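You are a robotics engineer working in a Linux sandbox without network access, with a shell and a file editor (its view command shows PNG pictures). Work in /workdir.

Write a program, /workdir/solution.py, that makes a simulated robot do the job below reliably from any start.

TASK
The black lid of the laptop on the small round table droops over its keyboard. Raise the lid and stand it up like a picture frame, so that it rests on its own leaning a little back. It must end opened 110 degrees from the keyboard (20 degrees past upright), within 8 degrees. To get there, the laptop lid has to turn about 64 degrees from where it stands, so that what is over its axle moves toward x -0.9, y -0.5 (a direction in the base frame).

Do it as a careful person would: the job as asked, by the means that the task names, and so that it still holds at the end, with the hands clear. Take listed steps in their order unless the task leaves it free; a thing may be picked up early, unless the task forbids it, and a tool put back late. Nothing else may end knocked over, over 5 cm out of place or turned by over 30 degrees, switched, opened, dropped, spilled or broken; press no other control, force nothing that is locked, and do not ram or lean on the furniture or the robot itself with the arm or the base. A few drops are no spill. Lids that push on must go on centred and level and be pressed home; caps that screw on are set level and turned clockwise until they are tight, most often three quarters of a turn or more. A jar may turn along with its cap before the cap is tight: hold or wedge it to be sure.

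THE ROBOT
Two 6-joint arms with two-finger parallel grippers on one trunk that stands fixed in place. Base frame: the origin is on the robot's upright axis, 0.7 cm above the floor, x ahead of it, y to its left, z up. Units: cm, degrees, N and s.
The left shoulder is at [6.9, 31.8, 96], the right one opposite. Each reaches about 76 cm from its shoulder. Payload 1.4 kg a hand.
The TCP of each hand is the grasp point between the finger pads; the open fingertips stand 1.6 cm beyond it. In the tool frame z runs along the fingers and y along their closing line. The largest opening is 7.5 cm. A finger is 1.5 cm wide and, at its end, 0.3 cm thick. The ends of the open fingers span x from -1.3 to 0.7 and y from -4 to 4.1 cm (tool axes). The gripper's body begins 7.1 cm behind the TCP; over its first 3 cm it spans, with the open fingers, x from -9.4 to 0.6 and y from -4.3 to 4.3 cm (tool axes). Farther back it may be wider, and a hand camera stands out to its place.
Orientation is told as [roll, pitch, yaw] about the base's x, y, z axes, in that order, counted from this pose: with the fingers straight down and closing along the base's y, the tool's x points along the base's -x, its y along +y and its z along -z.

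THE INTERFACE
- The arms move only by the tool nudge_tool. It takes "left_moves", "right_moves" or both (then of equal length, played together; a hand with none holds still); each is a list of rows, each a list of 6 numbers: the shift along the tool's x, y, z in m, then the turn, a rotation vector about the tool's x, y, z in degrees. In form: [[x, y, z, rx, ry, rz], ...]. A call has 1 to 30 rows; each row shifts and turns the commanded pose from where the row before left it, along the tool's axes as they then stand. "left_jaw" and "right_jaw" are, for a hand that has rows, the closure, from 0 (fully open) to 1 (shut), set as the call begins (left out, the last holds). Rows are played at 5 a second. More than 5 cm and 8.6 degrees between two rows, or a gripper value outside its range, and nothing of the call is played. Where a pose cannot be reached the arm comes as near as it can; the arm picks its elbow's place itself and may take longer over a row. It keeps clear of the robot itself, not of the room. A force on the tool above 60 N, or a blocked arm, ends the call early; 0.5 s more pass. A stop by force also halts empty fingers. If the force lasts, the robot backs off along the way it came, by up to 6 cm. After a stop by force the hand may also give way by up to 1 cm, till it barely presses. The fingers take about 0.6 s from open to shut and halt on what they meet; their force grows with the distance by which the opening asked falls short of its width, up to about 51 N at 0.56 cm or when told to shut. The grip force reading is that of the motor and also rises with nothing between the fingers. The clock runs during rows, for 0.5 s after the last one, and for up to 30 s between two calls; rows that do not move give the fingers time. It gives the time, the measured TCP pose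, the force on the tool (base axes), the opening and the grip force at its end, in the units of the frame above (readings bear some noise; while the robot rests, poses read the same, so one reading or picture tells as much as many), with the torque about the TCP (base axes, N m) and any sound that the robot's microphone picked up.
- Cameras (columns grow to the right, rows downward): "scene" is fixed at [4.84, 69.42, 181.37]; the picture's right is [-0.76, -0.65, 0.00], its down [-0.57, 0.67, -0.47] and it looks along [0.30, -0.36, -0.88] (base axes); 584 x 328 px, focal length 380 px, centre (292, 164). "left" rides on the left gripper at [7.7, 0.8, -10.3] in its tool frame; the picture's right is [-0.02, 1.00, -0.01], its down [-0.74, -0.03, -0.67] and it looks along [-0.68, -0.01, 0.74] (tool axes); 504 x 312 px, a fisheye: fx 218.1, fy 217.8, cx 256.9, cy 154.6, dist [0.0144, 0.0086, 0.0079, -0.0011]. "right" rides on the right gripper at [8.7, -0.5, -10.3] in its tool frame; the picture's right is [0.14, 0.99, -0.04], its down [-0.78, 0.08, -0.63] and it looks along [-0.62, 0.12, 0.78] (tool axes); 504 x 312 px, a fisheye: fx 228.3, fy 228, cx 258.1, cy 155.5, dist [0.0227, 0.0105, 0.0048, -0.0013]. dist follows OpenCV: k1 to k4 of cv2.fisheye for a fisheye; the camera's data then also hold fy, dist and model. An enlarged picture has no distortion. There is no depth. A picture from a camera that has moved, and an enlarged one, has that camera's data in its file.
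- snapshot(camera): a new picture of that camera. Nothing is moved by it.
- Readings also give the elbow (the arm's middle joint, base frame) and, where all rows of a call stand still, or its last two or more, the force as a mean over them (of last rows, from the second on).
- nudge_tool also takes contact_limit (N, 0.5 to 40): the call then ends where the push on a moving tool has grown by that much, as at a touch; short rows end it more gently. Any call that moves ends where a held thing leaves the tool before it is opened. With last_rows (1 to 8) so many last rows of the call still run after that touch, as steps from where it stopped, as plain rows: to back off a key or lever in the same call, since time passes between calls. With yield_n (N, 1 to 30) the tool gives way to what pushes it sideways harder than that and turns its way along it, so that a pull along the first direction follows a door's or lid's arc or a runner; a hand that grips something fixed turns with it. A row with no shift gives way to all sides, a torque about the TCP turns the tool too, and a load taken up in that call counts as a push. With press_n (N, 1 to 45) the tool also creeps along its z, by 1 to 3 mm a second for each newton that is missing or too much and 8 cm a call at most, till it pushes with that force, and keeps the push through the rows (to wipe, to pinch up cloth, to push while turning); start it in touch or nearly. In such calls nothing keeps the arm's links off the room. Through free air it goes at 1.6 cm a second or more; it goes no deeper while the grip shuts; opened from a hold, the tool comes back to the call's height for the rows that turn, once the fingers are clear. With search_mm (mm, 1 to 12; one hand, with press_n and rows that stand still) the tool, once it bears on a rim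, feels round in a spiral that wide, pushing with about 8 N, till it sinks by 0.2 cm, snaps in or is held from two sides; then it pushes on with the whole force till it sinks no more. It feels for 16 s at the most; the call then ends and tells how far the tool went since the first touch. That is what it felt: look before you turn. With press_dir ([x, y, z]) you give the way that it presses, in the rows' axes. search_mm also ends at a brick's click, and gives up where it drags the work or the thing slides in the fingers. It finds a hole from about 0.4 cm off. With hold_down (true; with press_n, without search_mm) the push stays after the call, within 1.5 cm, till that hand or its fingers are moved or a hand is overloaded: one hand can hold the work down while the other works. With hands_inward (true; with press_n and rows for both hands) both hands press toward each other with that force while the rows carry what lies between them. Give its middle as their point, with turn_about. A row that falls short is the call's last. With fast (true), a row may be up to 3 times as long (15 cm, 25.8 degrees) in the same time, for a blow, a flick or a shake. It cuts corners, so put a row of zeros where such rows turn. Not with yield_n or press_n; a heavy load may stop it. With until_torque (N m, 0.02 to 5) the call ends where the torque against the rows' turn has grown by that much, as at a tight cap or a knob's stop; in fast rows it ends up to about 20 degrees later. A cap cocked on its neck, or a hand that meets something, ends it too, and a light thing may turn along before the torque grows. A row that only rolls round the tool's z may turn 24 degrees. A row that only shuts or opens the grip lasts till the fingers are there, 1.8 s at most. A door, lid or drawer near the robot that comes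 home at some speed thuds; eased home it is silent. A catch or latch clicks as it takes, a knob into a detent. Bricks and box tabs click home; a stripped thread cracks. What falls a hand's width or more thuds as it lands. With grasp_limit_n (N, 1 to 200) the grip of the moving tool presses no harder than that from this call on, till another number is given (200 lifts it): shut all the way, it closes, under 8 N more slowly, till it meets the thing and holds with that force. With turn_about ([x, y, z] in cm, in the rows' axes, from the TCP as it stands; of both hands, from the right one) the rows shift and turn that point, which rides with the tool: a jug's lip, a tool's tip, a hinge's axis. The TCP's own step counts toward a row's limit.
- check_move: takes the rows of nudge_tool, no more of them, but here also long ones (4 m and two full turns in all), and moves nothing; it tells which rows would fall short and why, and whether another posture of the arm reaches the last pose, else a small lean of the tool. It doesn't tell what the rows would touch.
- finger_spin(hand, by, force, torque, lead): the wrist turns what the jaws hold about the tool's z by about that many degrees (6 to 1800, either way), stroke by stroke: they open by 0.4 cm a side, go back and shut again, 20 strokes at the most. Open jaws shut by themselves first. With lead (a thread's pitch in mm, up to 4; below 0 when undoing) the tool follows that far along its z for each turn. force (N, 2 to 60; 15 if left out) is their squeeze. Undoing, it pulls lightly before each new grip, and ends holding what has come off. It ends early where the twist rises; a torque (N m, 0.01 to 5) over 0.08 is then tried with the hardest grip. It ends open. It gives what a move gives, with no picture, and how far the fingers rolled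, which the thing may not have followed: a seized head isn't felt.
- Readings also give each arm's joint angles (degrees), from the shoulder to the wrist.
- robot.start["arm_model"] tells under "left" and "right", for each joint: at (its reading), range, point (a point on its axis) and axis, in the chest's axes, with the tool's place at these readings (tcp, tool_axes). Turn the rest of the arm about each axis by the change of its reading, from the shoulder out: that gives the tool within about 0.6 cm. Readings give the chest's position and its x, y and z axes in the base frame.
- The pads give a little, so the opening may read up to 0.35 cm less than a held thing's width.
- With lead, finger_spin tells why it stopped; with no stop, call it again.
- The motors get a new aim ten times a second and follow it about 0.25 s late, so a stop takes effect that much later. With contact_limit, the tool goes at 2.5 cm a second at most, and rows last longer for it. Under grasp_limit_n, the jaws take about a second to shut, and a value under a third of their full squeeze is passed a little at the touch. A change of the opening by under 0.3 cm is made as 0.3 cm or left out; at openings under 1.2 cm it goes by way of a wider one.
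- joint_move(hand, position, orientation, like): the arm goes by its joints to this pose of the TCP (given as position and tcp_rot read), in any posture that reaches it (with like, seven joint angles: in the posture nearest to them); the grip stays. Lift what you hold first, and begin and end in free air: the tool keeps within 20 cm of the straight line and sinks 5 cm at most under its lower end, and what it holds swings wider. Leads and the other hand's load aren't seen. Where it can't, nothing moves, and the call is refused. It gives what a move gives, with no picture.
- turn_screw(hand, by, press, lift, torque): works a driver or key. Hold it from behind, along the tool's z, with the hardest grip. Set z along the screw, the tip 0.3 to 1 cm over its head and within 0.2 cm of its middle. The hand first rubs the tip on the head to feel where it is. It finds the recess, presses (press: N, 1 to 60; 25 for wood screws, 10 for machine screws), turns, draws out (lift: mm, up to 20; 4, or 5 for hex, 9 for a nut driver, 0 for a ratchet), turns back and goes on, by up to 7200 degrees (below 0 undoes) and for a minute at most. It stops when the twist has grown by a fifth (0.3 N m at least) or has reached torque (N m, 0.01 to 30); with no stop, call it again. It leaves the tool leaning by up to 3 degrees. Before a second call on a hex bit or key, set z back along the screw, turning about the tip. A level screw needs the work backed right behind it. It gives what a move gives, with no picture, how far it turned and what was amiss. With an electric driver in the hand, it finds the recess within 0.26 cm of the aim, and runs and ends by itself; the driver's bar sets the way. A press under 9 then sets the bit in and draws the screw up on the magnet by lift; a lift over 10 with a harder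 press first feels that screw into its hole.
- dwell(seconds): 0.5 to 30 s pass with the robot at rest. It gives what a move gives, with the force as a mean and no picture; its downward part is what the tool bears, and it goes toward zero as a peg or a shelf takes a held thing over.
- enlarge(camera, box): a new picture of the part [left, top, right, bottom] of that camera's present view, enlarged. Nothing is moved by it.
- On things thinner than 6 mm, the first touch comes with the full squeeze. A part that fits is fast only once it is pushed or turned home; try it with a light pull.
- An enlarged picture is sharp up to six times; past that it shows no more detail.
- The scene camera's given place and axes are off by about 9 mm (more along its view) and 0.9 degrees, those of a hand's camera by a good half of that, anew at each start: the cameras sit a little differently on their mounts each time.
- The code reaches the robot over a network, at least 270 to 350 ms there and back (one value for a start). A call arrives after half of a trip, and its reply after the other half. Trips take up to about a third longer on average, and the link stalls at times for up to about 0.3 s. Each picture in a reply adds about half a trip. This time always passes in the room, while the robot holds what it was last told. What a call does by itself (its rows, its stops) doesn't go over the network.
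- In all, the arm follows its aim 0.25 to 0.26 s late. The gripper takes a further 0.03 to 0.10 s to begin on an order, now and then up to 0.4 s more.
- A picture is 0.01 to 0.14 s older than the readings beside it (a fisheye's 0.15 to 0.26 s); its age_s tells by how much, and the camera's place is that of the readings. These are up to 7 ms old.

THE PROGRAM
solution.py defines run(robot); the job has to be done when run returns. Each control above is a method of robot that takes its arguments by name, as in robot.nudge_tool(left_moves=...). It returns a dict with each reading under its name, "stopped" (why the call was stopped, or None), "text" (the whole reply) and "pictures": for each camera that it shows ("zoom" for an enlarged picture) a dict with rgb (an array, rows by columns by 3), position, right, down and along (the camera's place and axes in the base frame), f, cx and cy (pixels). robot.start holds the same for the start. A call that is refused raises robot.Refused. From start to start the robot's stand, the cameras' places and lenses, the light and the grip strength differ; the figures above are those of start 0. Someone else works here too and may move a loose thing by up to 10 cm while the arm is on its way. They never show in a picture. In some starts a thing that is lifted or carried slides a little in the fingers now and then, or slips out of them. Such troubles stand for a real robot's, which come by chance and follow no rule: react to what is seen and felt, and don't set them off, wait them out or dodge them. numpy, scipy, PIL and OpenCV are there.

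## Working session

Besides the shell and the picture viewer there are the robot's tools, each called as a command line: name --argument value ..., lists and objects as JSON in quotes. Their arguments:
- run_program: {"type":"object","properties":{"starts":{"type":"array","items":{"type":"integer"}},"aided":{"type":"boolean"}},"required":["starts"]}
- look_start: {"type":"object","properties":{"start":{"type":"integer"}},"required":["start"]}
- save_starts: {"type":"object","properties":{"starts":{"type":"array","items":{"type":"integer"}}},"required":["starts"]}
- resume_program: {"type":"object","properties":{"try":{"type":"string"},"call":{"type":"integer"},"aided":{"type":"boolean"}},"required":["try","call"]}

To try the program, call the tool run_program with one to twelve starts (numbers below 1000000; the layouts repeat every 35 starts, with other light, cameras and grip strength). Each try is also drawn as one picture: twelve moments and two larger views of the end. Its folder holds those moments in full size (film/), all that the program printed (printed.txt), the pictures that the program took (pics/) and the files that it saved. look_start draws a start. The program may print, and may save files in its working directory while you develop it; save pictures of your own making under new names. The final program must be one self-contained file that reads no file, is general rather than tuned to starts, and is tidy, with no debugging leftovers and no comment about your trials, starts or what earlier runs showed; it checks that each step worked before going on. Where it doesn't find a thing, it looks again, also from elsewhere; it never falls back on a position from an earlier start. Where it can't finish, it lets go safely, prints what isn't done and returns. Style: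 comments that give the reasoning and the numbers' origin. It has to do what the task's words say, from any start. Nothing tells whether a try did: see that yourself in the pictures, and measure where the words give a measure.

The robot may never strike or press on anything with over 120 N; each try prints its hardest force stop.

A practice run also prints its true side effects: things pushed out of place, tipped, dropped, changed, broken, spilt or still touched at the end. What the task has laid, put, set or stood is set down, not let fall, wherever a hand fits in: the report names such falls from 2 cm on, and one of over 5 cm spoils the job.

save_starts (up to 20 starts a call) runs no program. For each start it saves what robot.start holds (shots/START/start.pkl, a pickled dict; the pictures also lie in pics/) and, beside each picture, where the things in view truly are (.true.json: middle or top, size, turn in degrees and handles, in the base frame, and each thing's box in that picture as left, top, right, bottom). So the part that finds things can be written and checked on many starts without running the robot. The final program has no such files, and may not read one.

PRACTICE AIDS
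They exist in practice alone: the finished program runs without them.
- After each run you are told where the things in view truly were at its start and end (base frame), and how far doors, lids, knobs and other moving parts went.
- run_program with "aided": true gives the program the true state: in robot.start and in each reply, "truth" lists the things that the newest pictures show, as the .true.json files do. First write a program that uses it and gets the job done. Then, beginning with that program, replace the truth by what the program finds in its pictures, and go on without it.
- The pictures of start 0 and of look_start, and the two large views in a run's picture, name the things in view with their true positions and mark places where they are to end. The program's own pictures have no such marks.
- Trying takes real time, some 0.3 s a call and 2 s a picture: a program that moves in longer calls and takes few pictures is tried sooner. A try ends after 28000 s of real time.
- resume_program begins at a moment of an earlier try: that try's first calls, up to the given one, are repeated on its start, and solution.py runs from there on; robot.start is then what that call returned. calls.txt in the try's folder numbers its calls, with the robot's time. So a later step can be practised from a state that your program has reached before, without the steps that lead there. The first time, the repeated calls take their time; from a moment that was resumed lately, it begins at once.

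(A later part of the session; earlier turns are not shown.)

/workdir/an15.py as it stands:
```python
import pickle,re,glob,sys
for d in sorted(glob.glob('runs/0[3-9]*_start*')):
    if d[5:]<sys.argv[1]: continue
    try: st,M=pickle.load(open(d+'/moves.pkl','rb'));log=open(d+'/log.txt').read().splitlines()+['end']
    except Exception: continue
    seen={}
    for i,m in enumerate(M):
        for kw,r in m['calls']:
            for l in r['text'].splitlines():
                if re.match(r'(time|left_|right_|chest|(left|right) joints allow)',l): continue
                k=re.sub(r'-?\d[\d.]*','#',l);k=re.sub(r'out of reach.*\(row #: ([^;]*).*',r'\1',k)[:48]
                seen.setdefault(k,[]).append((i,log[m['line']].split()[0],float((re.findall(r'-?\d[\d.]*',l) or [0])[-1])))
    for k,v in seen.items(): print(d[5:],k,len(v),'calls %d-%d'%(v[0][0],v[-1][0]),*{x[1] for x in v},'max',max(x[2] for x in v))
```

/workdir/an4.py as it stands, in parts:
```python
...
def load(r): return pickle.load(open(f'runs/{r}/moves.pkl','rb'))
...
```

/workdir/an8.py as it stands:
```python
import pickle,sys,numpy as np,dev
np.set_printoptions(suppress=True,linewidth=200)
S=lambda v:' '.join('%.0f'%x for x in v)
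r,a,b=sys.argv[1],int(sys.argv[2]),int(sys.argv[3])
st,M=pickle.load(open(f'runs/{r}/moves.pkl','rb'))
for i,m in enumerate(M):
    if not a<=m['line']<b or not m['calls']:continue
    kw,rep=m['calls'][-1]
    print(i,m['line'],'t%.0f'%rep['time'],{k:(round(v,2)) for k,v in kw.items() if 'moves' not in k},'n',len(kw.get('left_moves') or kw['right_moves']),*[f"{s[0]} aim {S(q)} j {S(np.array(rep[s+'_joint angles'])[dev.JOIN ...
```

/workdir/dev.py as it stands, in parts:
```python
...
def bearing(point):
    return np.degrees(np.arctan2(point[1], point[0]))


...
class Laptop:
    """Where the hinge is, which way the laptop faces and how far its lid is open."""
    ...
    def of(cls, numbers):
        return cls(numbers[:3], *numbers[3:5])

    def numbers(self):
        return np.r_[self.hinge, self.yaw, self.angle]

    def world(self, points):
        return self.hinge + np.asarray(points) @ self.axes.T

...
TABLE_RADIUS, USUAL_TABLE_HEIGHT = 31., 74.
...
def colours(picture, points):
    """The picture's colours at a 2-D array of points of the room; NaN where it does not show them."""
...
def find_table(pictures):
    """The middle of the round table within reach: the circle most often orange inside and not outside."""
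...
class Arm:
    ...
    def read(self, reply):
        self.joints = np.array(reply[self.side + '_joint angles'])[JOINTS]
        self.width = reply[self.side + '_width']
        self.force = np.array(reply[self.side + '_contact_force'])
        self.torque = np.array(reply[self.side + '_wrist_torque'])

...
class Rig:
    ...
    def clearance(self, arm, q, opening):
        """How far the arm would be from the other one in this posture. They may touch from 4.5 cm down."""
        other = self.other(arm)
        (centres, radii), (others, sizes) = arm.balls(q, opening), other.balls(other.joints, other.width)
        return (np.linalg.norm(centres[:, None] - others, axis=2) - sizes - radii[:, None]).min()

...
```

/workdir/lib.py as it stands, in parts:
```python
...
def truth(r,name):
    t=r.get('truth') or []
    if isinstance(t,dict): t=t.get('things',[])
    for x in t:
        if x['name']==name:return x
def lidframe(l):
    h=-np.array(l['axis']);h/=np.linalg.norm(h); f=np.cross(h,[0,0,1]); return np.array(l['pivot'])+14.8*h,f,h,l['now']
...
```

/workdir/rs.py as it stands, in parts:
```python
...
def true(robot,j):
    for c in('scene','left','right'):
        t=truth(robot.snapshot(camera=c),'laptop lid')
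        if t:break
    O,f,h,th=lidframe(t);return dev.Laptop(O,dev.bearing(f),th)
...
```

```bash
cd /workdir && sed -i "s/log=open(d+'\/log.txt').read().splitlines()+\['end'\]/log=[l or 'x' for l in open(d+'\/log.txt').read().splitlines()]+['end']/" an15.py && python an15.py 051; python an8.py 051_start98 72 85; python - <<'EOF'
import pickle,numpy as np,dev,json,cv2
pics=[]
for c in('scene','left','right'):
    p=json.load(open(f'runs/051_start90/pics/000_{c}.json'));p['rgb']=cv2.imread(f'runs/051_start90/pics/000_{c}.png')[...,::-1];pics.append(p)
print(dev.find_table(pics))
for p in pics: print(dev.find_table([p]))
EOF
```

```text
051_start90 left hand the arm would meet the robot's body 3 calls 3-5 x max 5.0
051_start90 the left forearm leant on something, up to # N 3 calls 3-5 x max 5.0
051_start98 left hand the arm would meet the other arm 2 calls 168-169 straddled max 1.0
144 72 t307 {'grasp_limit_n': 59.99, 'left_jaw': 1.0} n 3 l aim 70 46 64 58 114 -32 j 67 41 62 58 106 -26 w1.03 r aim 0 70 75 33 79 -15 j 1 59 71 40 63 -11 w0.0 
145 73 t308 {'grasp_limit_n': 60.13, 'left_jaw': 1.0} n 2 l aim 70 46 66 57 115 -31 j 68 41 63 57 107 -26 w1.04 r aim 0 70 75 33 79 -15 j 1 59 71 40 63 -11 w0.0 
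146 74 t310 {'grasp_limit_n': 54.71, 'left_jaw': 1.0} n 5 l aim 68 46 63 56 117 -33 j 67 41 62 58 107 -26 w1.01 r aim 1 70 76 40 78 -15 j 1 59 71 40 63 -11 w0.0 
147 75 t312 {'grasp_limit_n': 22.44, 'left_jaw': 1.0} n 3 l aim 68 46 64 58 113 -32 j 67 42 61 59 107 -26 w1.04 r aim 1 70 76 40 78 -15 j 1 59 71 40 63 -11 w0.0 
148 76 t314 {'grasp_limit_n': 8} n 7 l aim 67 41 61 59 107 -25 j 67 42 61 58 108 -25 w1.09 
149 76 t316 {'grasp_limit_n': 200, 'left_jaw': 0.0} n 5 l aim 68 41 60 60 107 -25 j 67 42 61 60 107 -25 w7.5 
150 76 t318 {} n 5 l aim 70 33 55 70 108 -24 j 70 34 55 70 108 -24 w7.5 
151 77 t321 {} n 8 r aim 1 59 70 39 64 -11 j 1 58 70 40 62 -10 w0.0 
152 77 t322 {'right_jaw': 1.0} n 2 r aim 1 55 68 43 63 -11 j 1 56 69 43 62 -10 w0.0 
153 77 t323 {'right_jaw': 1.0} n 2 r aim -3 54 68 46 62 -14 j -3 54 69 45 62 -14 w0.0 
154 77 t326 {'right_jaw': 1.0} n 7 r aim -17 48 65 63 60 -31 j -17 48 66 63 61 -30 w0.0 
155 77 t328 {'right_jaw': 1.0} n 6 r aim -4 14 79 67 81 -36 j -4 15 79 66 81 -35 w0.0 
156 77 t330 {'right_jaw': 1.0} n 6 r aim 10 -19 93 70 103 -41 j 10 -18 93 69 102 -40 w0.0 
157 77 t331 {'left_jaw': 1.0} n 4 l aim 68 19 64 65 121 -40 j 69 19 64 65 121 -39 w0.0 
158 77 t333 {'left_jaw': 1.0} n 4 l aim 66 6 72 60 134 -57 j 66 6 72 61 134 -56 w0.0 
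159 78 t342 {'right_jaw': 1.0} n 6 r aim -2 14 79 69 81 -38 j -2 13 80 69 82 -38 w0.0 
160 78 t344 {'right_jaw': 1.0} n 6 r aim -15 46 65 67 60 -36 j -15 45 67 66 61 -36 w0.0 
161 79 t350 {} n 5 r aim -10 53 69 54 60 -30 j -10 52 69 54 61 -30 w0.0 
162 79 t351 {} n 4 r aim -2 56 67 49 61 -21 j -2 55 68 50 61 -22 w0.0 
163 79 t353 {} n 3 r aim 2 58 66 45 62 -16 j 2 57 67 45 62 -16 w0.0 
164 79 t355 {} n 6 r aim 2 64 69 43 67 -18 j 2 60 67 44 64 -16 w0.0 
165 80 t357 {} n 5 r aim 2 69 71 39 74 -20 j 2 60 68 45 64 -17 w0.0 
166 80 t359 {'left_jaw': 0.0} n 5 l aim 70 23 58 65 122 -42 j 70 23 58 65 122 -42 w7.45 
167 80 t361 {'left_jaw': 0.0} n 5 l aim 74 41 43 70 109 -27 j 74 40 44 70 110 -28 w7.45 
168 80 t362 {} n 4 l aim 72 51 39 70 108 -27 j 72 47 40 70 109 -27 w7.45 
169 80 t364 {} n 3 l aim 70 57 35 70 108 -28 j 72 47 40 70 109 -27 w7.45 
170 80 t365 {} n 4 l aim 73 54 44 67 105 -25 j 74 46 48 67 108 -25 w7.47 
171 81 t367 {'grasp_limit_n': 200, 'left_jaw': 0.0} n 4 l aim 77 54 46 66 116 -21 j 77 46 51 65 119 -21 w7.47 r aim 2 71 72 40 77 -21 j 2 60 68 45 64 -17 w0.0 
172 82 t368 {'grasp_limit_n': 200, 'left_jaw': 0.0} n 2 l aim 75 53 45 66 114 -22 j 77 45 50 66 117 -22 w7.47 r aim 2 71 72 40 77 -21 j 2 60 68 45 64 -17 w0.0 
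173 83 t370 {'grasp_limit_n': 200, 'left_jaw': 0.0} n 2 l aim 75 53 45 66 114 -22 j 77 45 50 66 117 -22 w7.47 r aim 2 71 72 40 77 -21 j 2 60 68 45 64 -17 w0.0 
174 84 t372 {'grasp_limit_n': 8} n 6 l aim 77 45 50 66 118 -22 j 79 38 52 68 119 -21 w7.45 
175 84 t374 {'grasp_limit_n': 200, 'left_jaw': 0.0} n 7 l aim 76 46 44 70 117 -24 j 78 38 45 73 118 -22 w7.45 
176 84 t376 {} n 5 l aim 80 34 49 70 119 -24 j 83 29 46 75 121 -23 w7.45 
[22.  4. 74.]
[54.  0. 74.]
[22.  0. 74.]
[56.  0. 74.]
```

```bash
cd /workdir && python - <<'EOF'
import cv2,numpy as np
ims=[cv2.resize(cv2.imread(f'runs/051_start90/pics/000_{c}.png'),(504,300)) for c in('scene','left','right')]
cv2.imwrite('pics/s90.png',np.hstack(ims))
EOF
```

```text
(no output)
```

View /workdir/pics/s90.png

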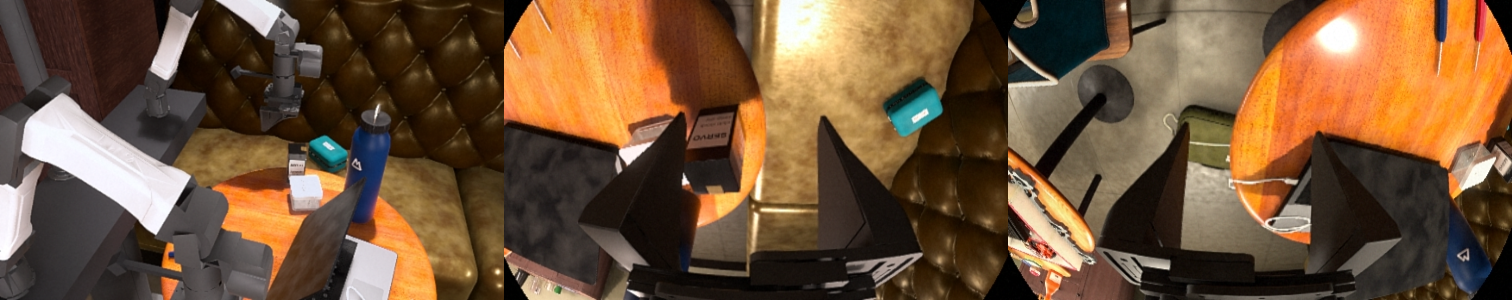

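```bash
cd /workdir && cat > an18.py <<'EOF'
import pickle,re,glob,sys,numpy as np,dev
S=lambda v:' '.join('%.0f'%x for x in v)
n=0
for d in sorted(glob.glob('runs/0[3-9]*_start*')):
    try: st,M=pickle.load(open(d+'/moves.pkl','rb'))
    except Exception: continue
    k=0;t=0
    for i,m in enumerate(M):
        for kw,r in m['calls']:
            for l in r['text'].splitlines():
                if 'out of reach' in l and k<2:
                    k+=1;print(d[5:],i,'n',len(kw.get('left_moves') or kw['right_moves']),''.join(s[0] for s in m['goals']),'dt %.1f'%(r['time']-t),l.replace(' hand out of reach, approached as far as the arm can','')[:150],r['stopped'])
            t=r['time']
EOF
python an18.py | cut -c1-210 | tail -32
```

```text
031_start16 160 n 2 lr dt 1.2 left: row 1 (row 1: the arm would meet the robot's body; short by 0.8 cm and 1.0 degrees) None
031_start16 198 n 17 l dt 4.7 left: row 10 (row 10: the arm would meet the robot's body; short by 1.1 cm and 5.0 degrees) None
032_start12 180 n 2 l dt 1.2 left: row 2 (row 2: the arm would meet the robot's body; short by 0.6 cm and 0.0 degrees) None
034_start0 60 n 3 l dt 1.1 left: row 1 (row 1: the arm would meet the robot's body; short by 0.4 cm and 0.0 degrees) None
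039_start42 37 n 10 l dt 2.0 left: row 6 (row 6: the arm would meet the other arm; short by 2.2 cm and 2.0 degrees) None
039_start42 38 n 3 l dt 1.1 left: row 1 (row 1: the arm would meet the other arm; short by 1.2 cm and 0.0 degrees) None
039_start45 288 n 13 r dt 3.4 right: row 13 (row 13: the arm would meet the robot's body; short by 1.1 cm and 2.0 degrees) None
039_start45 290 n 3 lr dt 1.2 right: row 2 (row 2: the arm would meet the robot's body; short by 0.6 cm and 1.0 degrees) None
039_start51 96 n 8 l dt 2.1 left: row 6 (row 6: the arm would meet the other arm; short by 2.4 cm and 0.0 degrees) None
039_start51 97 n 3 l dt 1.1 left: row 1 (row 1: the arm would meet the other arm; short by 1.5 cm and 0.0 degrees) None
039_start57 177 n 2 l dt 1.1 left: row 1 (row 1: the arm would meet the robot's body; short by 1.3 cm and 0.0 degrees) None
039_start57 186 n 5 l dt 1.5 left: row 3 (row 3: the arm can't take that pose from this posture; short by 2.3 cm and 6.0 degrees) None
039_start58 152 n 7 l dt 4.8 left: row 3 (row 3: the arm would meet the robot's body; short by 0.9 cm and 4.0 degrees) None
039_start58 153 n 7 l dt 1.0 left: row 1 (row 1: the arm would meet the robot's body; short by 2.1 cm and 6.0 degrees) None
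039_start68 130 n 2 lr dt 1.2 left: row 1 (row 1: the arm would meet the other arm; short by 0.8 cm and 1.0 degrees) None
039_start68 131 n 2 lr dt 1.3 left: row 1 (row 1: the arm would meet the other arm; short by 1.4 cm and 2.0 degrees) None
042_start45 231 n 6 l dt 1.2 left: row 2 (row 2: the arm would meet the robot's body; short by 1.2 cm and 6.0 degrees) None
042_start45 234 n 2 l dt 1.0 left: row 1 (row 1: the arm would meet the robot's body; short by 1.9 cm and 6.0 degrees) None
042_start57 150 n 8 r dt 1.5 right: row 3 (row 3: joint 4, 5 at its end (1 is at the shoulder); short by 0.7 cm and 0.0 degrees) None
042_start57 151 n 8 r dt 1.2 right: row 1 (row 1: joint 5 at its end (1 is at the shoulder); short by 1.4 cm and 6.0 degrees) None
045_start57 136 n 3 lr dt 1.3 left: row 2 (row 2: the arm would meet the other arm; short by 0.3 cm and 1.0 degrees) None
045_start57 158 n 4 l dt 1.7 left: row 4 (row 4: the arm would meet the other arm; short by 0.8 cm and 1.0 degrees) None
045_start58 143 n 2 lr dt 1.6 left: row 1 (row 1: the arm would meet the other arm; short by 1.0 cm and 2.0 degrees) stopped in row 2 (right hand): the force on the tool passed its limit at 94 N (the readings a
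045_start58 179 n 3 lr dt 1.2 left: row 1 (row 1: the arm would meet the other arm; short by 0.7 cm and 2.0 degrees) None
047_start78 111 n 2 lr dt 1.1 left: row 1 (row 1: the arm would meet the other arm; short by 0.5 cm and 2.0 degrees) None
047_start78 112 n 2 lr dt 1.1 left: row 1 (row 1: the arm would meet the other arm; short by 0.7 cm and 1.0 degrees) None
049_start82 121 n 3 r dt 1.4 right: row 3 (row 3: the arm is stretched; short by 1.5 cm and 0.0 degrees) None
051_start90 3 n 16 l dt 2.4 left: row 8 (row 8: the arm would meet the robot's body; short by 0.3 cm and 2.0 degrees) None
051_start90 4 n 5 l dt 1.1 left: row 1 (row 1: the arm would meet the robot's body; short by 1.2 cm and 5.0 degrees) None
051_start98 168 n 4 l dt 1.6 left: row 3 (row 3: the arm would meet the other arm; short by 0.4 cm and 0.0 degrees) None
051_start98 169 n 3 l dt 1.1 left: row 1 (row 1: the arm would meet the other arm; short by 1.1 cm and 1.0 degrees) None
```

save_starts --starts '[1000,1001,1002,1003,1004,1005,1006,1007,1008,1009,1010,1011,1012,1013,1014,1015,1016,1017,1018,90]'

```text
shots/1000: start.pkl, pics/000_scene.true.json, pics/000_right.true.json, pics/000_left.true.json
shots/1001: start.pkl, pics/000_scene.true.json, pics/000_right.true.json, pics/000_left.true.json
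shots/1002: start.pkl, pics/000_scene.true.json, pics/000_right.true.json, pics/000_left.true.json
shots/1003: start.pkl, pics/000_scene.true.json, pics/000_right.true.json, pics/000_left.true.json
shots/1004: start.pkl, pics/000_scene.true.json, pics/000_right.true.json, pics/000_left.true.json
shots/1005: start.pkl, pics/000_scene.true.json, pics/000_right.true.json, pics/000_left.true.json
shots/1006: start.pkl, pics/000_scene.true.json, pics/000_right.true.json, pics/000_left.true.json
shots/1007: start.pkl, pics/000_scene.true.json, pics/000_right.true.json, pics/000_left.true.json
shots/1008: start.pkl, pics/000_scene.true.json, pics/000_right.true.json, pics/000_left.true.json
shots/1009: start.pkl, pics/000_scene.true.json, pics/000_right.true.json, pics/000_left.true.json
shots/1010: start.pkl, pics/000_scene.true.json, pics/000_right.true.json, pics/000_left.true.json
shots/1011: start.pkl, pics/000_scene.true.json, pics/000_right.true.json, pics/000_left.true.json
shots/1012: start.pkl, pics/000_scene.true.json, pics/000_right.true.json, pics/000_left.true.json
shots/1013: start.pkl, pics/000_scene.true.json, pics/000_right.true.json, pics/000_left.true.json
shots/1014: start.pkl, pics/000_scene.true.json, pics/000_right.true.json, pics/000_left.true.json
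shots/1015: start.pkl, pics/000_scene.true.json, pics/000_right.true.json, pics/000_left.true.json
shots/1016: start.pkl, pics/000_scene.true.json, pics/000_right.true.json, pics/000_left.true.json
shots/1017: start.pkl, pics/000_scene.true.json, pics/000_right.true.json, pics/000_left.true.json
shots/1018: start.pkl, pics/000_scene.true.json, pics/000_right.true.json, pics/000_left.true.json
shots/90: start.pkl, pics/000_scene.true.json, pics/000_right.true.json, pics/000_left.true.json
```

```bash
cd /workdir && cat lib.py | head -40; cat > tb.py <<'EOF'
import pickle,glob,json,cv2,numpy as np,dev,re
from lib import truth,lidframe
D={};T={}
for d in glob.glob('shots/*/start.pkl'):
    n=int(d.split('/')[1]);s=pickle.load(open(d,'rb'))
    th=[]
    for f in glob.glob(f'shots/{n}/pics/*.true.json'):
        j=json.load(open(f));th+=j if isinstance(j,list) else j.get('things',[])
    t=truth(dict(truth=th),'laptop lid')
    O,f,h,a=lidframe(t);T[n]=dev.Laptop(O,dev.bearing(f),a);D[n]=list(s['pictures'].values())
for d in sorted(glob.glob('runs/*_start*')):
    m=re.search(r'start(\d+)$',d)
    if not m: continue
    n=int(m.group(1))
    if n in D: continue
    try:
        pics=[]
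        for c in('scene','left','right'):
            p=json.load(open(f'{d}/pics/000_{c}.json'));p['rgb']=cv2.imread(f'{d}/pics/000_{c}.png')[...,::-1];pics.append(p)
    except Exception: continue
    D[n]=pics;T[n]=T[n%35]
pickle.dump((D,{n:t.numbers() for n,t in T.items()}),open('tb.pkl','wb'))
print(len(D))
for n in sorted(T):
    if n<35 or n>=1000: print(n,n%35,' '.join('%.0f'%x for x in T[n].numbers()),end=' | ')
EOF
python tb.py
```

```text
import numpy as np,pickle
from scipy.spatial.transform import Rotation as Rot
from scipy.optimize import least_squares
np.set_printoptions(precision=2,suppress=True,linewidth=200)
J=[0,1,3,4,5,6]
R0=np.diag([-1.,1,-1])
def rot(axis,a):
    x,y,z=axis; K=np.array([[0,-z,y],[z,0,-x],[-y,x,0]])
    return np.eye(3)+np.sin(a)*K+(1-np.cos(a))*K@K
def rpy2R(a): return Rot.from_euler('xyz',a,degrees=True).as_matrix()@R0
def rv(R): return np.degrees(Rot.from_matrix(R).as_rotvec())
class Arm:
    def __init__(s,robot,side):
        start=robot.start; s.robot=robot; s.side=side
        m=start['arm_model'][side]; c=np.array(start['chest position']); A=np.array(start['chest axes']).T
        s.at=np.array(m['at'])[J]; s.rng=np.array(m['range'])[J]
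        s.pt=np.array(m['point'])[J]@A.T+c; s.ax=np.array(m['axis'])[J]@A.T
        s.ax/=np.linalg.norm(s.ax,axis=1)[:,None]
        s.tcp=A@np.array(m['tcp'])+c; s.R=Rot.from_matrix(A@np.array(m['tool_axes']).T).as_matrix()
        s.q=s.at.copy(); s.cp,s.cR=s.fk(s.q)[:2]; s.last=start
    def fk(s,q):
        R=np.eye(3);t=np.zeros(3);P=[];X=[]
        for i in range(6):
            P.append(R@s.pt[i]+t);X.append(R@s.ax[i])
            r=rot(s.ax[i],np.radians(q[i]-s.at[i]))
            t=t+R@(s.pt[i]-r@s.pt[i]);R=R@r
        return R@s.tcp+t,R@s.R,np.array(P),np.array(X)
    def ik(s,p,R,q0,wr=0.3):
        def f(q):
            a,B=s.fk(q)[:2]; return np.r_[a-p,wr*rv(R.T@B),0.001*(q-q0)]
        lo=s.rng[:,0]+3;hi=s.rng[:,1]-3; lo[2]=22
        r=least_squares(f,np.clip(q0,lo+.1,hi-.1),bounds=(lo,hi)); return r.x,np.linalg.norm(r.fun[:3]),np.linalg.norm(r.fun[3:6])/wr
    def rows(s,qs,ds=3.,da=6.):
        rows=[];q=s.q;p,R=s.cp,s.cR
        for q1 in qs:
            n=1
            while True:
                ps=[s.fk(q+(q1-q)*k/n)[:2] for k in range(n+1)]
                if all(np.linalg.norm(a[0]-b[0])<=ds and np.linalg.norm(rv(a[1].T@b[1]))<=da for a,b in zip(ps,ps[1:])):break
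                n+=1
101
0 0 48 33 75 29 46 | 1 1 55 -9 75 -16 63 | 2 2 51 -1 76 -15 62 | 3 3 54 -3 76 -16 60 | 4 4 54 1 75 -8 49 | 5 5 52 6 76 -5 52 | 6 6 53 1 76 -5 65 | 7 7 48 37 76 28 46 | 8 8 56 -9 76 -16 50 | 9 9 48 38 76 28 64 | 10 10 57 3 75 -6 51 | 11 11 57 -2 76 -15 46 | 12 12 59 -3 75 -10 62 | 13 13 55 1 75 -8 60 | 14 14 56 1 76 -13 58 | 15 15 53 1 75 -11 62 | 16 16 58 -1 74 -9 61 | 17 17 52 -6 76 -13 49 | 18 18 55 -4 76 -10 46 | 19 19 51 34 76 27 47 | 20 20 52 -5 75 -11 55 | 21 21 52 -8 76 -14 55 | 22 22 53 -9 75 -17 62 | 23 23 53 -1 75 -7 48 | 24 24 52 3 75 -10 55 | 25 25 57 -7 76 -16 61 | 26 26 51 4 76 -7 49 | 27 27 58 1 76 -9 63 | 28 28 52 -8 75 -16 55 | 29 29 54 -1 76 -7 55 | 30 30 53 2 76 -10 65 | 31 31 57 -7 75 -18 55 | 32 32 53 5 75 -9 52 | 33 33 59 -0 76 -10 46 | 34 34 59 2 75 -9 49 | 1000 20 52 -5 75 -11 55 | 1001 21 52 -8 76 -14 55 | 1002 22 53 -9 75 -17 62 | 1003 23 53 -1 75 -7 48 | 1004 24 52 3 75 -10 55 | 1005 25 57 -7 76 -16 61 | 1006 26 51 4 76 -7 49 | 1007 27 58 1 76 -9 63 | 1008 28 52 -8 75 -16 55 | 1009 29 54 -1 76 -7 55 | 1010 30 53 2 76 -10 65 | 1011 31 57 -7 75 -18 55 | 1012 32 53 5 75 -9 52 | 1013 33 59 -0 76 -10 46 | 1014 34 59 2 75 -9 49 | 1015 0 48 33 75 29 46 | 1016 1 55 -9 75 -16 63 | 1017 2 51 -1 76 -15 62 | 1018 3 54 -3 76 -16 60 | 
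```

```bash
cd /workdir && cat > tb2.py <<'EOF'
import pickle,numpy as np,dev
from dev import colours,TABLE_RADIUS as R
D,T=pickle.load(open('tb.pkl','rb'))
x,y=np.mgrid[20:90:2,-70:70:2].reshape(2,-1,1);around=np.radians(np.arange(0,360,6))
def ring(p,r): return np.moveaxis(colours(p,np.stack(np.broadcast_arrays(x+r*np.cos(around),y+r*np.sin(around),74.),-1)),-1,0)
def rb(c): return np.maximum((c[0]-c[2])/(c[0]+c[2]+60),.15)
def rg(c): return (c[0]-c[1])/(c[0]+c[1]+60)
def both(c): return np.maximum(np.minimum((c[0]-c[2])/(c[0]+c[2]+60),2.5*rg(c)),.15)
def st(a): return np.clip((a-.1)/.15,0,1)
V=dict(old=lambda i,o,d:st(rb(i)-rb(o)),
 both=lambda i,o,d:st(both(i)-both(o)),
 sym=lambda i,o,d:st(rb(i)-rb(o))-st(rb(o)-rb(i)),
 bothsym=lambda i,o,d:st(both(i)-both(o))-st(both(o)-both(i)),
 bothneg=lambda i,o,d:st(both(i)-both(o))-.2,
 bothsymneg=lambda i,o,d:st(both(i)-both(o))-st(both(o)-both(i))-.15,
 )
res={}
for n,pics in D.items():
    t=dev.Laptop.of(T[n]).world([1,6,0]);e=np.hypot(x-t[0],y-t[1])[:,0]
    C=[(ring(p,R-3),ring(p,R+3),None) for p in pics]
    for k,f in V.items():
        s=np.nansum([f(*c) for c in C],axis=(0,2))
        for lim in(20,42):
            ok=x[:,0]>=lim
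            res.setdefault((k,lim),[]).append((n,e[ok][s[ok].argmax()],s[ok&(e<8)].max(),s[ok&(e>14)].max()))
for k,v in res.items():
    v=np.array(v);r=v[:,2]-v[:,3];o=r.argsort()[:5]
    print(k,'err max %.1f p90 %.1f'%(v[:,1].max(),np.percentile(v[:,1],90)),[(int(v[i,0]),round(v[i,2]),round(v[i,3])) for i in o])
EOF
python tb2.py
```

```text
('old', 20) err max 32.5 p90 2.8 [(90, 34, 37), (51, 52, 40), (102, 51, 37), (72, 44, 30), (18, 52, 38)]
('old', 42) err max 4.9 p90 2.8 [(90, 34, 26), (72, 44, 29), (2, 43, 25), (28, 49, 28), (38, 42, 21)]
('both', 20) err max 4.9 p90 2.8 [(90, 37, 36), (17, 24, 22), (51, 45, 33), (99, 52, 40), (85, 45, 32)]
('both', 42) err max 4.9 p90 2.8 [(17, 24, 12), (72, 42, 28), (90, 37, 21), (2, 43, 25), (28, 47, 26)]
('sym', 20) err max 30.4 p90 2.7 [(90, 32, 34), (102, 51, 36), (28, 44, 30), (51, 52, 38), (18, 52, 37)]
('sym', 42) err max 4.9 p90 2.7 [(90, 32, 21), (72, 41, 23), (2, 41, 21), (28, 44, 22), (38, 40, 17)]
('bothsym', 20) err max 4.9 p90 2.7 [(90, 36, 34), (17, 23, 21), (99, 51, 40), (51, 45, 32), (72, 40, 27)]
('bothsym', 42) err max 4.9 p90 2.7 [(17, 23, 11), (72, 40, 23), (90, 36, 17), (2, 41, 22), (38, 38, 15)]
('bothneg', 20) err max 32.6 p90 2.9 [(17, -4, 3), (90, 14, 20), (99, 22, 21), (85, 16, 14), (51, 19, 16)]
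('bothneg', 42) err max 5.7 p90 2.8 [(17, -4, -5), (90, 14, 2), (38, 14, -3), (2, 17, -2), (78, 20, 0)]
('bothsymneg', 20) err max 32.6 p90 2.8 [(17, 3, 7), (90, 18, 22), (99, 28, 25), (85, 23, 18), (51, 25, 20)]
('bothsymneg', 42) err max 4.9 p90 2.7 [(17, 3, -3), (90, 18, 3), (78, 21, 3), (38, 18, -2), (72, 21, -2)]
```

```bash
cd /workdir && for d in runs/047_* runs/049_*; do echo -n "${d#runs/} "; grep -h '^T[0-9]' $d/printed.txt | sed 's/ err.*cable at/ @/' ; done | sed 's/_start/ /' | python -c "
import sys,re
for l in sys.stdin:
    l=re.sub(r'(\d+\(-?\d+ -?\d+\)-?\d+)(\^\d+)?\|(P?)\1',r'\2\3\1',l);print(l.rstrip()[:260])"; python - <<'EOF'
import pickle,numpy as np,dev
st,M=pickle.load(open('runs/051_start98/moves.pkl','rb'))
class R: start=st
g=dev.Rig(R)
for i in (144,149,167,168,169,170):
    r=M[i]['calls'][-1][1];g.left.read(r);g.right.read(r)
    a=g.clearance(g.left,g.left.joints,g.left.width);g.right.joints=M[i]['before']['right'][0]
    print(i,round(a,1),round(g.clearance(g.left,g.left.joints,g.left.width),1))
EOF
```

```text
047 45 T29 51(0 0)0|W 51(0 0)0|59(1 0)-3|D+0 58(-8 0)2|D-4 58(-12 -1)2|P 58(-12 -1)2|59(-14 0)7|P 59(-14 0)7|110(-15 0)11|G 110(-15 0)11|110(-2 -1)-1| err 0.2 0.7 0.2 0.4 0.6 sh 0.62 cpu 64
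047 58 T37 48(0 0)0|W 48(0 0)0|59(0 0)-3|D-2 58(-8 0)-2|D-4 58(-12 0)-2|P 58(-12 0)-2|110(-13 1)1|G 110(-13 1)1|110(-4 -1)-2|G 110(-4 -1)-2|110(-3 -1)-5| err 0.9 0.2 1.0 1.2 1.8 sh 0.64 cpu 64
047 70 T8 46(0 0)0|L+0 46(0 0)0|46(-5 0)-4|L+1 46(-5 0)-4|46(-13 0)-4|L+1 46(-13 0)-4|46(-16 1)-5|P 46(-16 1)-5|111(-17 1)-6|G 111(-17 1)-6|111(-3 -2)-3| err 1.1 0.7 0.9 1.2 4.5 sh 0.64 cpu 55
047 71 T17 63(0 0)0|W 63(0 0)0|70(0 0)1|P 70(0 0)1|112(0 0)1| err 0.2 0.4 0.1 0.6 0.6 sh 0.80 cpu 29
047 72 T12 62(0 0)0|W 62(0 0)0|64(0 0)1|P 64(0 0)1|112(0 0)1| err 0.9 0.6 0.5 0.3 1.1 sh 0.73 cpu 30
047 73 T31 60(0 0)0|W 60(0 0)0|D+0 59(0 0)1|D+0 58(-2 0)3|D+0 56(-2 0)3|D+0 56(-2 0)3|P 55(-2 0)3|58(-2 0)4|P 58(-2 0)4|86(-2 0)4|P 86(-2 0)4|P 86(-2 0)4|114(-2 0)4| err 1.7 0.3 0.4 0.5 0.8 sh 0.75 cpu 89
047 74 T41 49(0 0)0|W 49(0 0)0|59(0 -1)-5|D-2 58(-10 0)1|P 58(-10 0)1|113(-11 0)2|G 113(-11 0)2|113(-2 -1)-1| err 0.6 0.5 0.3 1.0 1.0 sh 0.70 cpu 48
047 75 T26 52(0 0)0|W 52(0 0)0|65(0 0)-1|P 65(0 0)-1|66(-1 0)-1|D-4 66(-6 -1)3|D-4 66(-10 -2)6|P 66(-10 -2)6|109(-10 -2)7|G 109(-10 -2)7|109(-2 0)1| err 0.7 0.5 0.7 0.6 1.5 sh 0.74 cpu 65
047 76 T12 65(0 0)0|W 65(0 0)0|69(0 0)0|P 69(0 0)0|114(0 0)1| err 0.4 0.3 0.5 1.1 1.6 sh 0.73 cpu 31
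047 77 T5 46(0 0)0|L+0 46(0 0)0|46(-3 0)-1|L+0 46(-3 0)-1|48(-10 -1)-2|L+1 48(-10 -1)-2|52(-17 -1)-2|L+1 52(-17 -1)-2|53(-18 0)-1|P 53(-18 0)-1|110(-18 0)-1|G 110(-18 0)-1|109(-2 0)0| err 1.0 0.5 0.4 0.7 1.4 sh 0.62 cpu 66
047 78 T58 50(0 0)0|W 50(0 0)0|66(0 0)-1|D+0 64(-7 0)13|P 64(-7 0)13|116(-7 0)12|P 116(-7 0)12|G 112(-6 0)12|G 112(-6 0)12|113(-2 0)1| err 0.8 0.6 0.3 1.0 2.0 sh 0.60 cpu 58
047 79 T9 64(0 0)0|L+0 64(0 0)0|65(-3 0)2|L-1 65(-3 0)2|65(-11 -2)-1|L+0 65(-11 -2)-1|65(-19 -2)0|P 65(-19 -2)0|109(-20 -2)1|G 109(-20 -2)1|108(-3 -1)-1| err 0.3 0.9 0.6 0.6 0.4 sh 0.64 cpu 56
049 70 T8 46(0 0)0|L+0 46(-5 0)-4c[-2 -2 0]|L+1 46(-13 0)-4|L+2 46(-13 0)-4c[-5 -3 0]|P46(-16 1)-5c[-6 -4 0]|-8 110(-16 1)-6|G 110(-3 0)-3| @ 20
049 73 T36 60(0 0)0|W D+0 60(-1 0)2|D+0 58(-2 0)4c[1 0 0]|P-4 60(-2 0)4c[1 0 0]|D-2 59(-4 0)5c[1 -1 0]|D-2 58(-4 0)5c[1 -1 0]|P-4 111(-4 0)5|G 110(-2 2)1c[1 -1 0]| @ 19 end 1.4 -1.2 -0.3
049 75 T36 52(0 0)0|W ^760(0 0)-2c[3 -2 -2]|D-4 P60(-11 -1)3c[-1 -4 -1]|-4 110(-12 -1)4|G 110(-2 1)2| @ 22
049 78 T25 50(0 0)0|W 67(0 0)0|D+0 P68(-6 0)7c[-1 -1 0]|-2 114(-6 0)7|G 114(-2 1)-1| @ 24
049 80 T27 51(0 0)0|W 69(1 0)1|P-8 113(0 0)1| @ 24
049 81 T15 46(0 0)0|W 71(0 0)0|P-7 113(1 0)-1| @ 23
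049 82 T14 62(0 0)0|W 69(0 0)1|P-8 84(1 0)2c[1 0 0]|D-4 P84(-5 0)3c[0 -1 -1]|-4 111(-5 0)3|G 111(-3 0)-5|G 111(-4 -1)-5|G 111(-3 0)-4|G 111(-4 -1)-4| @ 23 LEAN 1
049 83 T20 60(0 0)0|W 66(0 0)0|P-8 113(0 0)0| @ 23
049 84 T13 58(0 0)0|W 70(0 0)0|P-7 116(0 0)0| @ 21
049 85 T25 62(0 0)0|W 63(0 0)-3|P-5 63(-5 0)10c[1 -1 -1]|D-4 P63(-12 -3)7c[-1 -3 -1]|-3 113(-14 -3)13|G 113(-4 1)2|G 113(-3 1)2| @ 21
049 86 T24 61(0 0)0|W 63(0 1)2c[1 0 0]|D+0 P62(-7 -1)1c[1 -1 -1]|-5 62(-6 -2)6c[2 -2 -2]|D-4 P61(-12 -4)6c[1 -3 -1]|-2 111(-12 -5)13|G 111(-3 1)1| @ 20
049 89 T3 47(0 0)0|L+0 46(-6 0)-1|L+0 46(-6 0)-1c[-2 -3 0]|46(-13 -1)-1|L+0 46(-13 -1)-1c[-5 -5 0]|P47(-19 -1)0c[-8 -7 0]|-8 112(-19 -1)0|G 112(-3 1)1| @ 23
144 8.7 7.6
149 7.0 5.7
167 3.0 5.6
168 2.0 2.6
169 2.1 2.6
170 4.5 4.1
```

```bash
cd /workdir && cat sh1.py; python - <<'EOF'
import pickle
d=pickle.load(open('runs/051_start98/data.pkl','rb'))
print([(i,list(x['pics'])) for i,x in enumerate(d)][:11])
EOF
python sh1.py pics/c98.png 051_start98:1:right 051_start98:3:right 051_start98:5:right 051_start98:7:right 051_start98:9:right 051_start98:9:scene
```

```text
import pickle,sys,numpy as np,dev,cv2
# top-down rectified views: args run:index:camera
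ims=[]
for a in sys.argv[2:]:
    d,i,c=a.split(':');data=pickle.load(open('runs/'+d+'/data.pkl','rb'));x=data[int(i)]
    H=dev.Laptop.of(data[0]['true']);f,h=np.mgrid[40:-4:-.125,18:-34:-.125]
    im=np.nan_to_num(dev.colours(x['pics'][c],H.world(np.dstack([f,h,0*f-.7])))).clip(0,255).astype(np.uint8).copy()
    cv2.putText(im,a[4:],(3,12),0,.45,(0,255,0),1);ims.append(im)
while len(ims)%3: ims.append(ims[0]*0)
cv2.imwrite(sys.argv[1],np.vstack([np.hstack(ims[i:i+3]) for i in range(0,len(ims),3)])[...,::-1])
[(0, ['scene', 'right', 'left']), (1, ['scene', 'right', 'left']), (2, ['scene', 'left']), (3, ['scene', 'right', 'left']), (4, ['scene', 'left']), (5, ['scene', 'right', 'left']), (6, ['scene', 'left']), (7, ['scene', 'right', 'left']), (8, ['scene', 'left']), (9, ['scene', 'right', 'left']), (10, ['scene', 'left'])]
```

View /workdir/pics/c98.png

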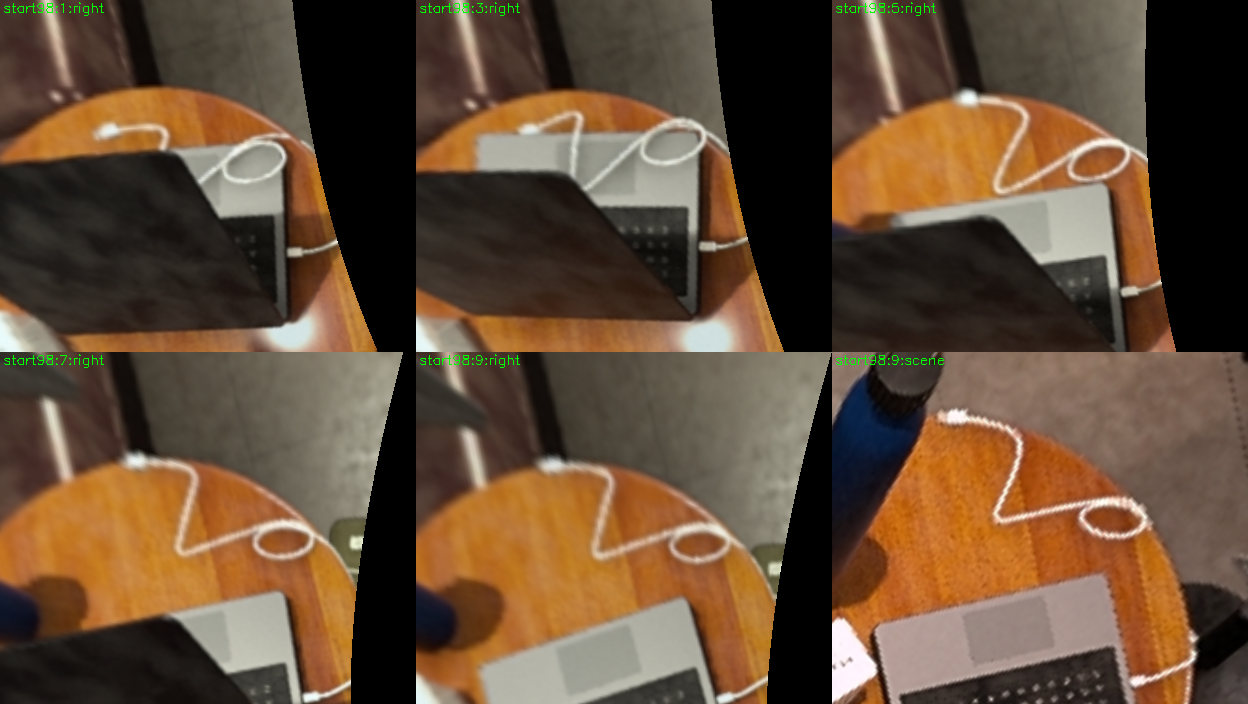

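```bash
cd /workdir && python an14.py 051_start98 3 31 | cut -c1-130; sed -n 5,24p runs/051_start98/log.txt | cut -d'w' -f1-2 | tr '\n' ';' | sed 's/wedge //g'
```

```text
10 seated st 0 f 144 | lid 55 tilt 0 roll -0 0 0 y0 | tip 13.4 -21.7 5.2 | cable 0 0 0
11 seated st 0 f 144 | lid 55 tilt 0 roll -0 0 0 y0 | tip 14.5 -15.9 3.4 | cable 0 0 0
12 seated st 0 f 144 | lid 55 tilt 0 roll -0 0 0 y0 | tip 15.0 -11.8 2.2 | cable 0 0 0
13 seated st 0 f 144 | lid 55 tilt 0 roll -0 0.1 0.1 y0 | tip 14.9 -12.3 -0.3 | cable 0.1 0 0
14 wedge s 300 heave 0 | lid 55 tilt 0 roll -0 0.1 0.1 y0 | tip 14.9 -12.2 -0.4 | cable 0.1 0 0
15 wedge s 300 heave 0 | lid 55 tilt 0 roll -0 0.1 0.1 y0 | tip 14.9 -12.2 -0.4 | cable 0.1 0 0
16 wedge s 300 heave 0 | lid 55 tilt 0 roll -0 0.1 0.1 y0 | tip 14.9 -12.2 -0.4 | cable 0.1 0 0
17 wedge s 300 heave 0 | lid 55 tilt 0 roll -0 0.1 0.1 y0 | tip 14.9 -12.2 -0.4 | cable 0.1 0 0
18 wedge s 300 heave 0 | lid 55 tilt 0 roll -0 0.5 0 y1 | tip 14.9 -12.2 -0.4 | cable 0.6 0.1 -0.1
19 wedge s 300 heave 0 | lid 55 tilt 0 roll -0 0.6 0.1 y1 | tip 14.2 -12.1 -0.4 | cable 0.7 0.1 -0.1
20 wedge s 300 heave 0 | lid 55 tilt 0 roll -0 0.8 0 y1 | tip 13.9 -11.8 -0.3 | cable 1.0 0.1 -0.2
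21 wedge s 300 heave 0 | lid 55 tilt 0 roll -0 0.9 0.1 y1 | tip 14.0 -12.0 -0.1 | cable 1.0 0.1 -0.2
22 wedge s 320 heave 0 | lid 55 tilt 0 roll -0 0.9 0.1 y1 | tip 14.0 -11.8 0 | cable 1.0 0.1 -0.2
23 wedge s 340 heave 0 | lid 55 tilt 0 roll -0 0.9 0.1 y1 | tip 14.0 -11.8 -0.1 | cable 1.0 0.1 -0.2
24 wedge s 360 heave 0 | lid 55 tilt 0 roll -0 0.9 0.1 y1 | tip 14.1 -11.7 0 | cable 1.0 0.1 -0.2
25 wedge s 380 heave 0 | lid 55 tilt 0 roll -0 0.9 0.1 y1 | tip 14.1 -11.7 0 | cable 1.0 0.1 -0.2
26 wedge s 400 heave 0 | lid 55 tilt 0 roll -0 0.9 0.1 y1 | tip 14.4 -11.9 0 | cable 1.0 0.1 -0.2
27 wedge s 420 heave 0 | lid 55 tilt 0 roll -0 0.9 0.1 y1 | tip 15.0 -12.0 0 | cable 1.0 0.1 -0.2
28 wedge s 440 heave 2 | lid 55 tilt 0 roll -0 0.9 0.1 y1 | tip 15.9 -12.5 0.1 | cable 1.0 0.1 -0.2
29 wedge s 440 heave 5 | lid 55 tilt 0 roll -0 0.9 0.1 y1 | tip 15.7 -12.6 0 | cable 1.0 0.1 -0.2
30 wedge s 440 heave 8 | lid 55 tilt 0 roll -0 0.9 0.1 y1 | tip 15.7 -12.6 0.1 | cable 1.0 0.1 -0.2
31 wedge s 440 heave 11 | lid 55 tilt 0 roll -0 0.9 0.1 y1 | tip 15.6 -12.5 0.1 | cable 1.0 0.1 -0.2
32 wedge s 440 heave 14 | lid 55 tilt 0 roll -0 0.8 0 y1 | tip 15.6 -12.4 0.1 | cable 1.0 0.1 -0.2
33 wedge s 440 heave 17 | lid 55 tilt 0 roll -0 0.8 0 y1 | tip 15.6 -12.3 0.3 | cable 1.0 0.1 -0.2
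34 wedge s 440 heave 19 | lid 55 tilt 0 roll -0 0.8 0 y1 | tip 15.4 -12.2 0.2 | cable 1.0 0.1 -0.2
35 wedge s 440 heave 21 | lid 57 tilt 0 roll -0 0.8 0 y1 | tip 14.6 -11.9 0.2 | cable 1.0 0.1 -0.2
36 wedge s 460 heave 21 | lid 59 tilt 0 roll -0 0.8 0.2 y1 | tip 13.6 -11.9 0.2 | cable 1.1 0.1 -0.1
37 wedge s 480 heave 21 | lid 62 tilt 1 roll -0 0.9 0.3 y1 | tip 12.8 -11.5 0.4 | cable 1.1 0.1 0.1
38 wedge s 500 heave 21 | lid 64 tilt 2 roll -0 1.1 0.2 y-1 | tip 13.2 -11.1 0.7 | cable 1.1 0 0.4
39 wedge s 520 heave 20 | lid 64 tilt 2 roll -0 1.1 0.2 y-1 | tip 13.1 -11.1 0.7 | cable 1.4 -0.1 0.5
40 wedge s 540 heave 20 | lid 64 tilt 3 roll -0 1.1 0.2 y-1 | tip 13.0 -11.1 0.9 | cable 1.4 -0.1 0.7
41 sight 64(2 0)-4 err [ | lid 64 tilt 2 roll 1 2.0 -0.2 y-4 | tip 13.7 -10.9 0.1 | cable 1.7 -0.9 0.3
42 sight 64(2 0)-4 err [ | lid 64 tilt 2 roll -0 2.0 -0.1 y-4 | tip 14.6 -12.3 1.3 | cable 1.7 -0.9 0.3
43 sight 64(2 0)-4 err [ | lid 64 tilt 2 roll -0 2.0 -0.1 y-4 | tip 13.6 -11.5 2.2 | cable 1.7 -0.9 0.3
44 sight 64(2 0)-4 err [ | lid 64 tilt 2 roll -0 2.0 -0.1 y-4 | tip 13.6 -11.5 2.2 | cable 1.7 -0.9 0.3
45 sight 64(2 0)-4 err [ | lid 64 tilt 2 roll -0 2.0 -0.1 y-4 | tip 13.6 -11.5 2.2 | cable 1.7 -0.9 0.3
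46 sight 64(2 0)-4 err [ | lid 64 tilt 2 roll -0 2.0 -0.1 y-4 | tip 14.4 -11.4 3.5 | cable 1.7 -0.9 0.3
47 sight 64(2 0)-4 err [ | lid 64 tilt 2 roll -0 2.0 -0.1 y-4 | tip 14.2 -14.4 3.1 | cable 1.7 -0.9 0.3
48 sight 64(2 0)-4 err [ | lid 64 tilt 2 roll -0 2.0 -0.1 y-4 | tip 12.9 -26.5 8.6 | cable 1.7 -0.9 0.3
49 sight 64(2 0)-4 err [ | lid 64 tilt 2 roll -0 2.0 -0.1 y-4 | tip 12.0 -23.3 20.3 | cable 1.7 -0.9 0.3
50 sight 64(2 0)-4 err [ | lid 64 tilt 2 roll -0 2.0 -0.1 y-4 | tip 6.1 -24.8 37.1 | cable 1.7 -0.9 0.3
51 sight 64(2 0)-4 err [ | lid 64 tilt 2 roll -0 2.0 -0.1 y-4 | tip 6.1 -24.8 37.0 | cable 1.7 -0.9 0.3
52 sight 64(2 0)-4 err [ | lid 64 tilt 2 roll -0 2.0 -0.1 y-4 | tip 6.1 -24.8 37.0 | cable 0 0 0
53 sight 64(2 0)-4c[2 -1 0] | lid 64 tilt 2 roll -0 2.0 -0.1 y-4 | tip 11.1 -22.9 21.4 | cable 1.7 -0.9 0.3
54 sight 64(2 0)-4c[2 -1 0] | lid 64 tilt 2 roll -0 2.0 -0.1 y-4 | tip 11.0 -25.4 10.9 | cable 1.7 -0.9 0.3
55 seated st 0 f 144 | lid 64 tilt 2 roll -0 2.0 -0.1 y-4 | tip 12.9 -21.7 4.8 | cable 1.7 -0.9 0.3
56 seated st 0 f 144 | lid 64 tilt 2 roll -0 2.0 -0.1 y-4 | tip 14.7 -15.6 3.4 | cable 1.7 -0.9 0.3
57 seated st 0 f 144 | lid 64 tilt 2 roll -0 2.0 -0.1 y-4 | tip 15.1 -11.6 2.2 | cable 1.7 -0.9 0.3
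58 seated st 0 f 144 | lid 64 tilt -0 roll 2 2.0 -0.2 y-4 | tip 14.9 -11.9 -0.7 | cable 1.7 -1.0 -0.1
59 straddled skew 67 est 68 | lid 64 tilt -0 roll 2 2.0 -0.2 y-4 | tip 14.9 -11.9 -0.7 | cable 1.7 -1.0 -0.1
60 straddled skew 67 est 68 | lid 64 tilt -0 roll 2 2.0 -0.2 y-4 | tip 14.9 -11.8 -0.7 | cable 1.7 -1.0 -0.1
61 straddled skew 67 est 68 | lid 64 tilt -0 roll 2 2.0 -0.2 y-4 | tip 14.9 -11.8 -0.7 | cable 1.7 -1.0 -0.1
62 straddled skew 67 est 68 | lid 64 tilt 0 roll 2 3.2 -0.5 y-7 | tip 14.9 -11.9 -0.7 | cable 2.3 -1.5 -0.1
63 straddled skew 67 est 68 | lid 64 tilt 0 roll 2 3.5 -0.6 y-7 | tip 14.9 -11.9 -0.7 | cable 2.4 -1.5 -0.1
64 straddled skew 67 est 68 | lid 64 tilt 0 roll 2 3.5 -0.6 y-7 | tip 14.9 -11.8 -0.7 | cable 2.4 -1.5 -0.1
65 drag d 0 s 67 | lid 64 tilt 0 roll 2 3.1 -0.5 y-7 | tip 14.9 -11.8 -0.7 | cable 2.2 -1.4 0
66 drag d 10 s 65 | lid 64 tilt 0 roll 2 2.8 -0.5 y-7 | tip 15.0 -11.8 -0.7 | cable 2.0 -1.4 -0.1
67 drag d 20 s 63 | lid 64 tilt 0 roll -0 0.2 -0.5 y-2 | tip 15.0 -11.8 -0.4 | cable 1.6 -1.4 -0.4
68 drag d 30 s 60 | lid 64 tilt -0 roll -0 -0.5 -0.6 y-1 | tip 15.0 -11.9 -0.4 | cable 1.5 -1.5 -0.4
s 300 heave 0 sh 100 lag 0 f 1 h -2 z 2 ;s 320 heave 0 sh 100 lag -1 f 0 h 1 z 3 ;s 340 heave 0 sh 100 lag -1 f 1 h 1 z 3 ;s 360 heave 0 sh 100 lag -0 f 2 h 1 z 3 ;s 380 heave 0 sh 100 lag -0 f 1 h 1 z 3 ;s 400 heave 0 sh 100 lag 2 f 4 h -0 z 3 ;s 420 heave 0 sh 100 lag 5 f 11 h -1 z 3 ;s 440 heave 2 sh 100 lag 11 f 19 h -7 z 5 ;s 440 heave 5 sh 100 lag 11 f 17 h -7 z 3 ;s 440 heave 8 sh 100 lag 10 f 17 h -7 z 4 ;s 440 heave 11 sh 100 lag 10 f 17 h -6 z 5 ;s 440 heave 14 sh 100 lag 9 f 16 h -5 z 5 ;s 440 heave 17 sh 100 lag 9 f 16 h -5 z 6 ;s 440 heave 19 sh 100 lag 8 f 14 h -4 z 5 ;s 440 heave 21 sh 98 lag 4 f 5 h -1 z 6 ;s 460 heave 21 sh 95 lag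 2 f -4 h 0 z 6 ;s 480 heave 21 sh 98 lag -2 f -12 h 5 z 7 ;s 500 heave 21 sh 100 lag -3 f -9 h 7 z 10 ;s 520 heave 20 sh 100 lag -0 f -9 h 7 z 10 ;s 540 heave 20 sh 100 lag -1 f -11 h 7 z 13 ;
```

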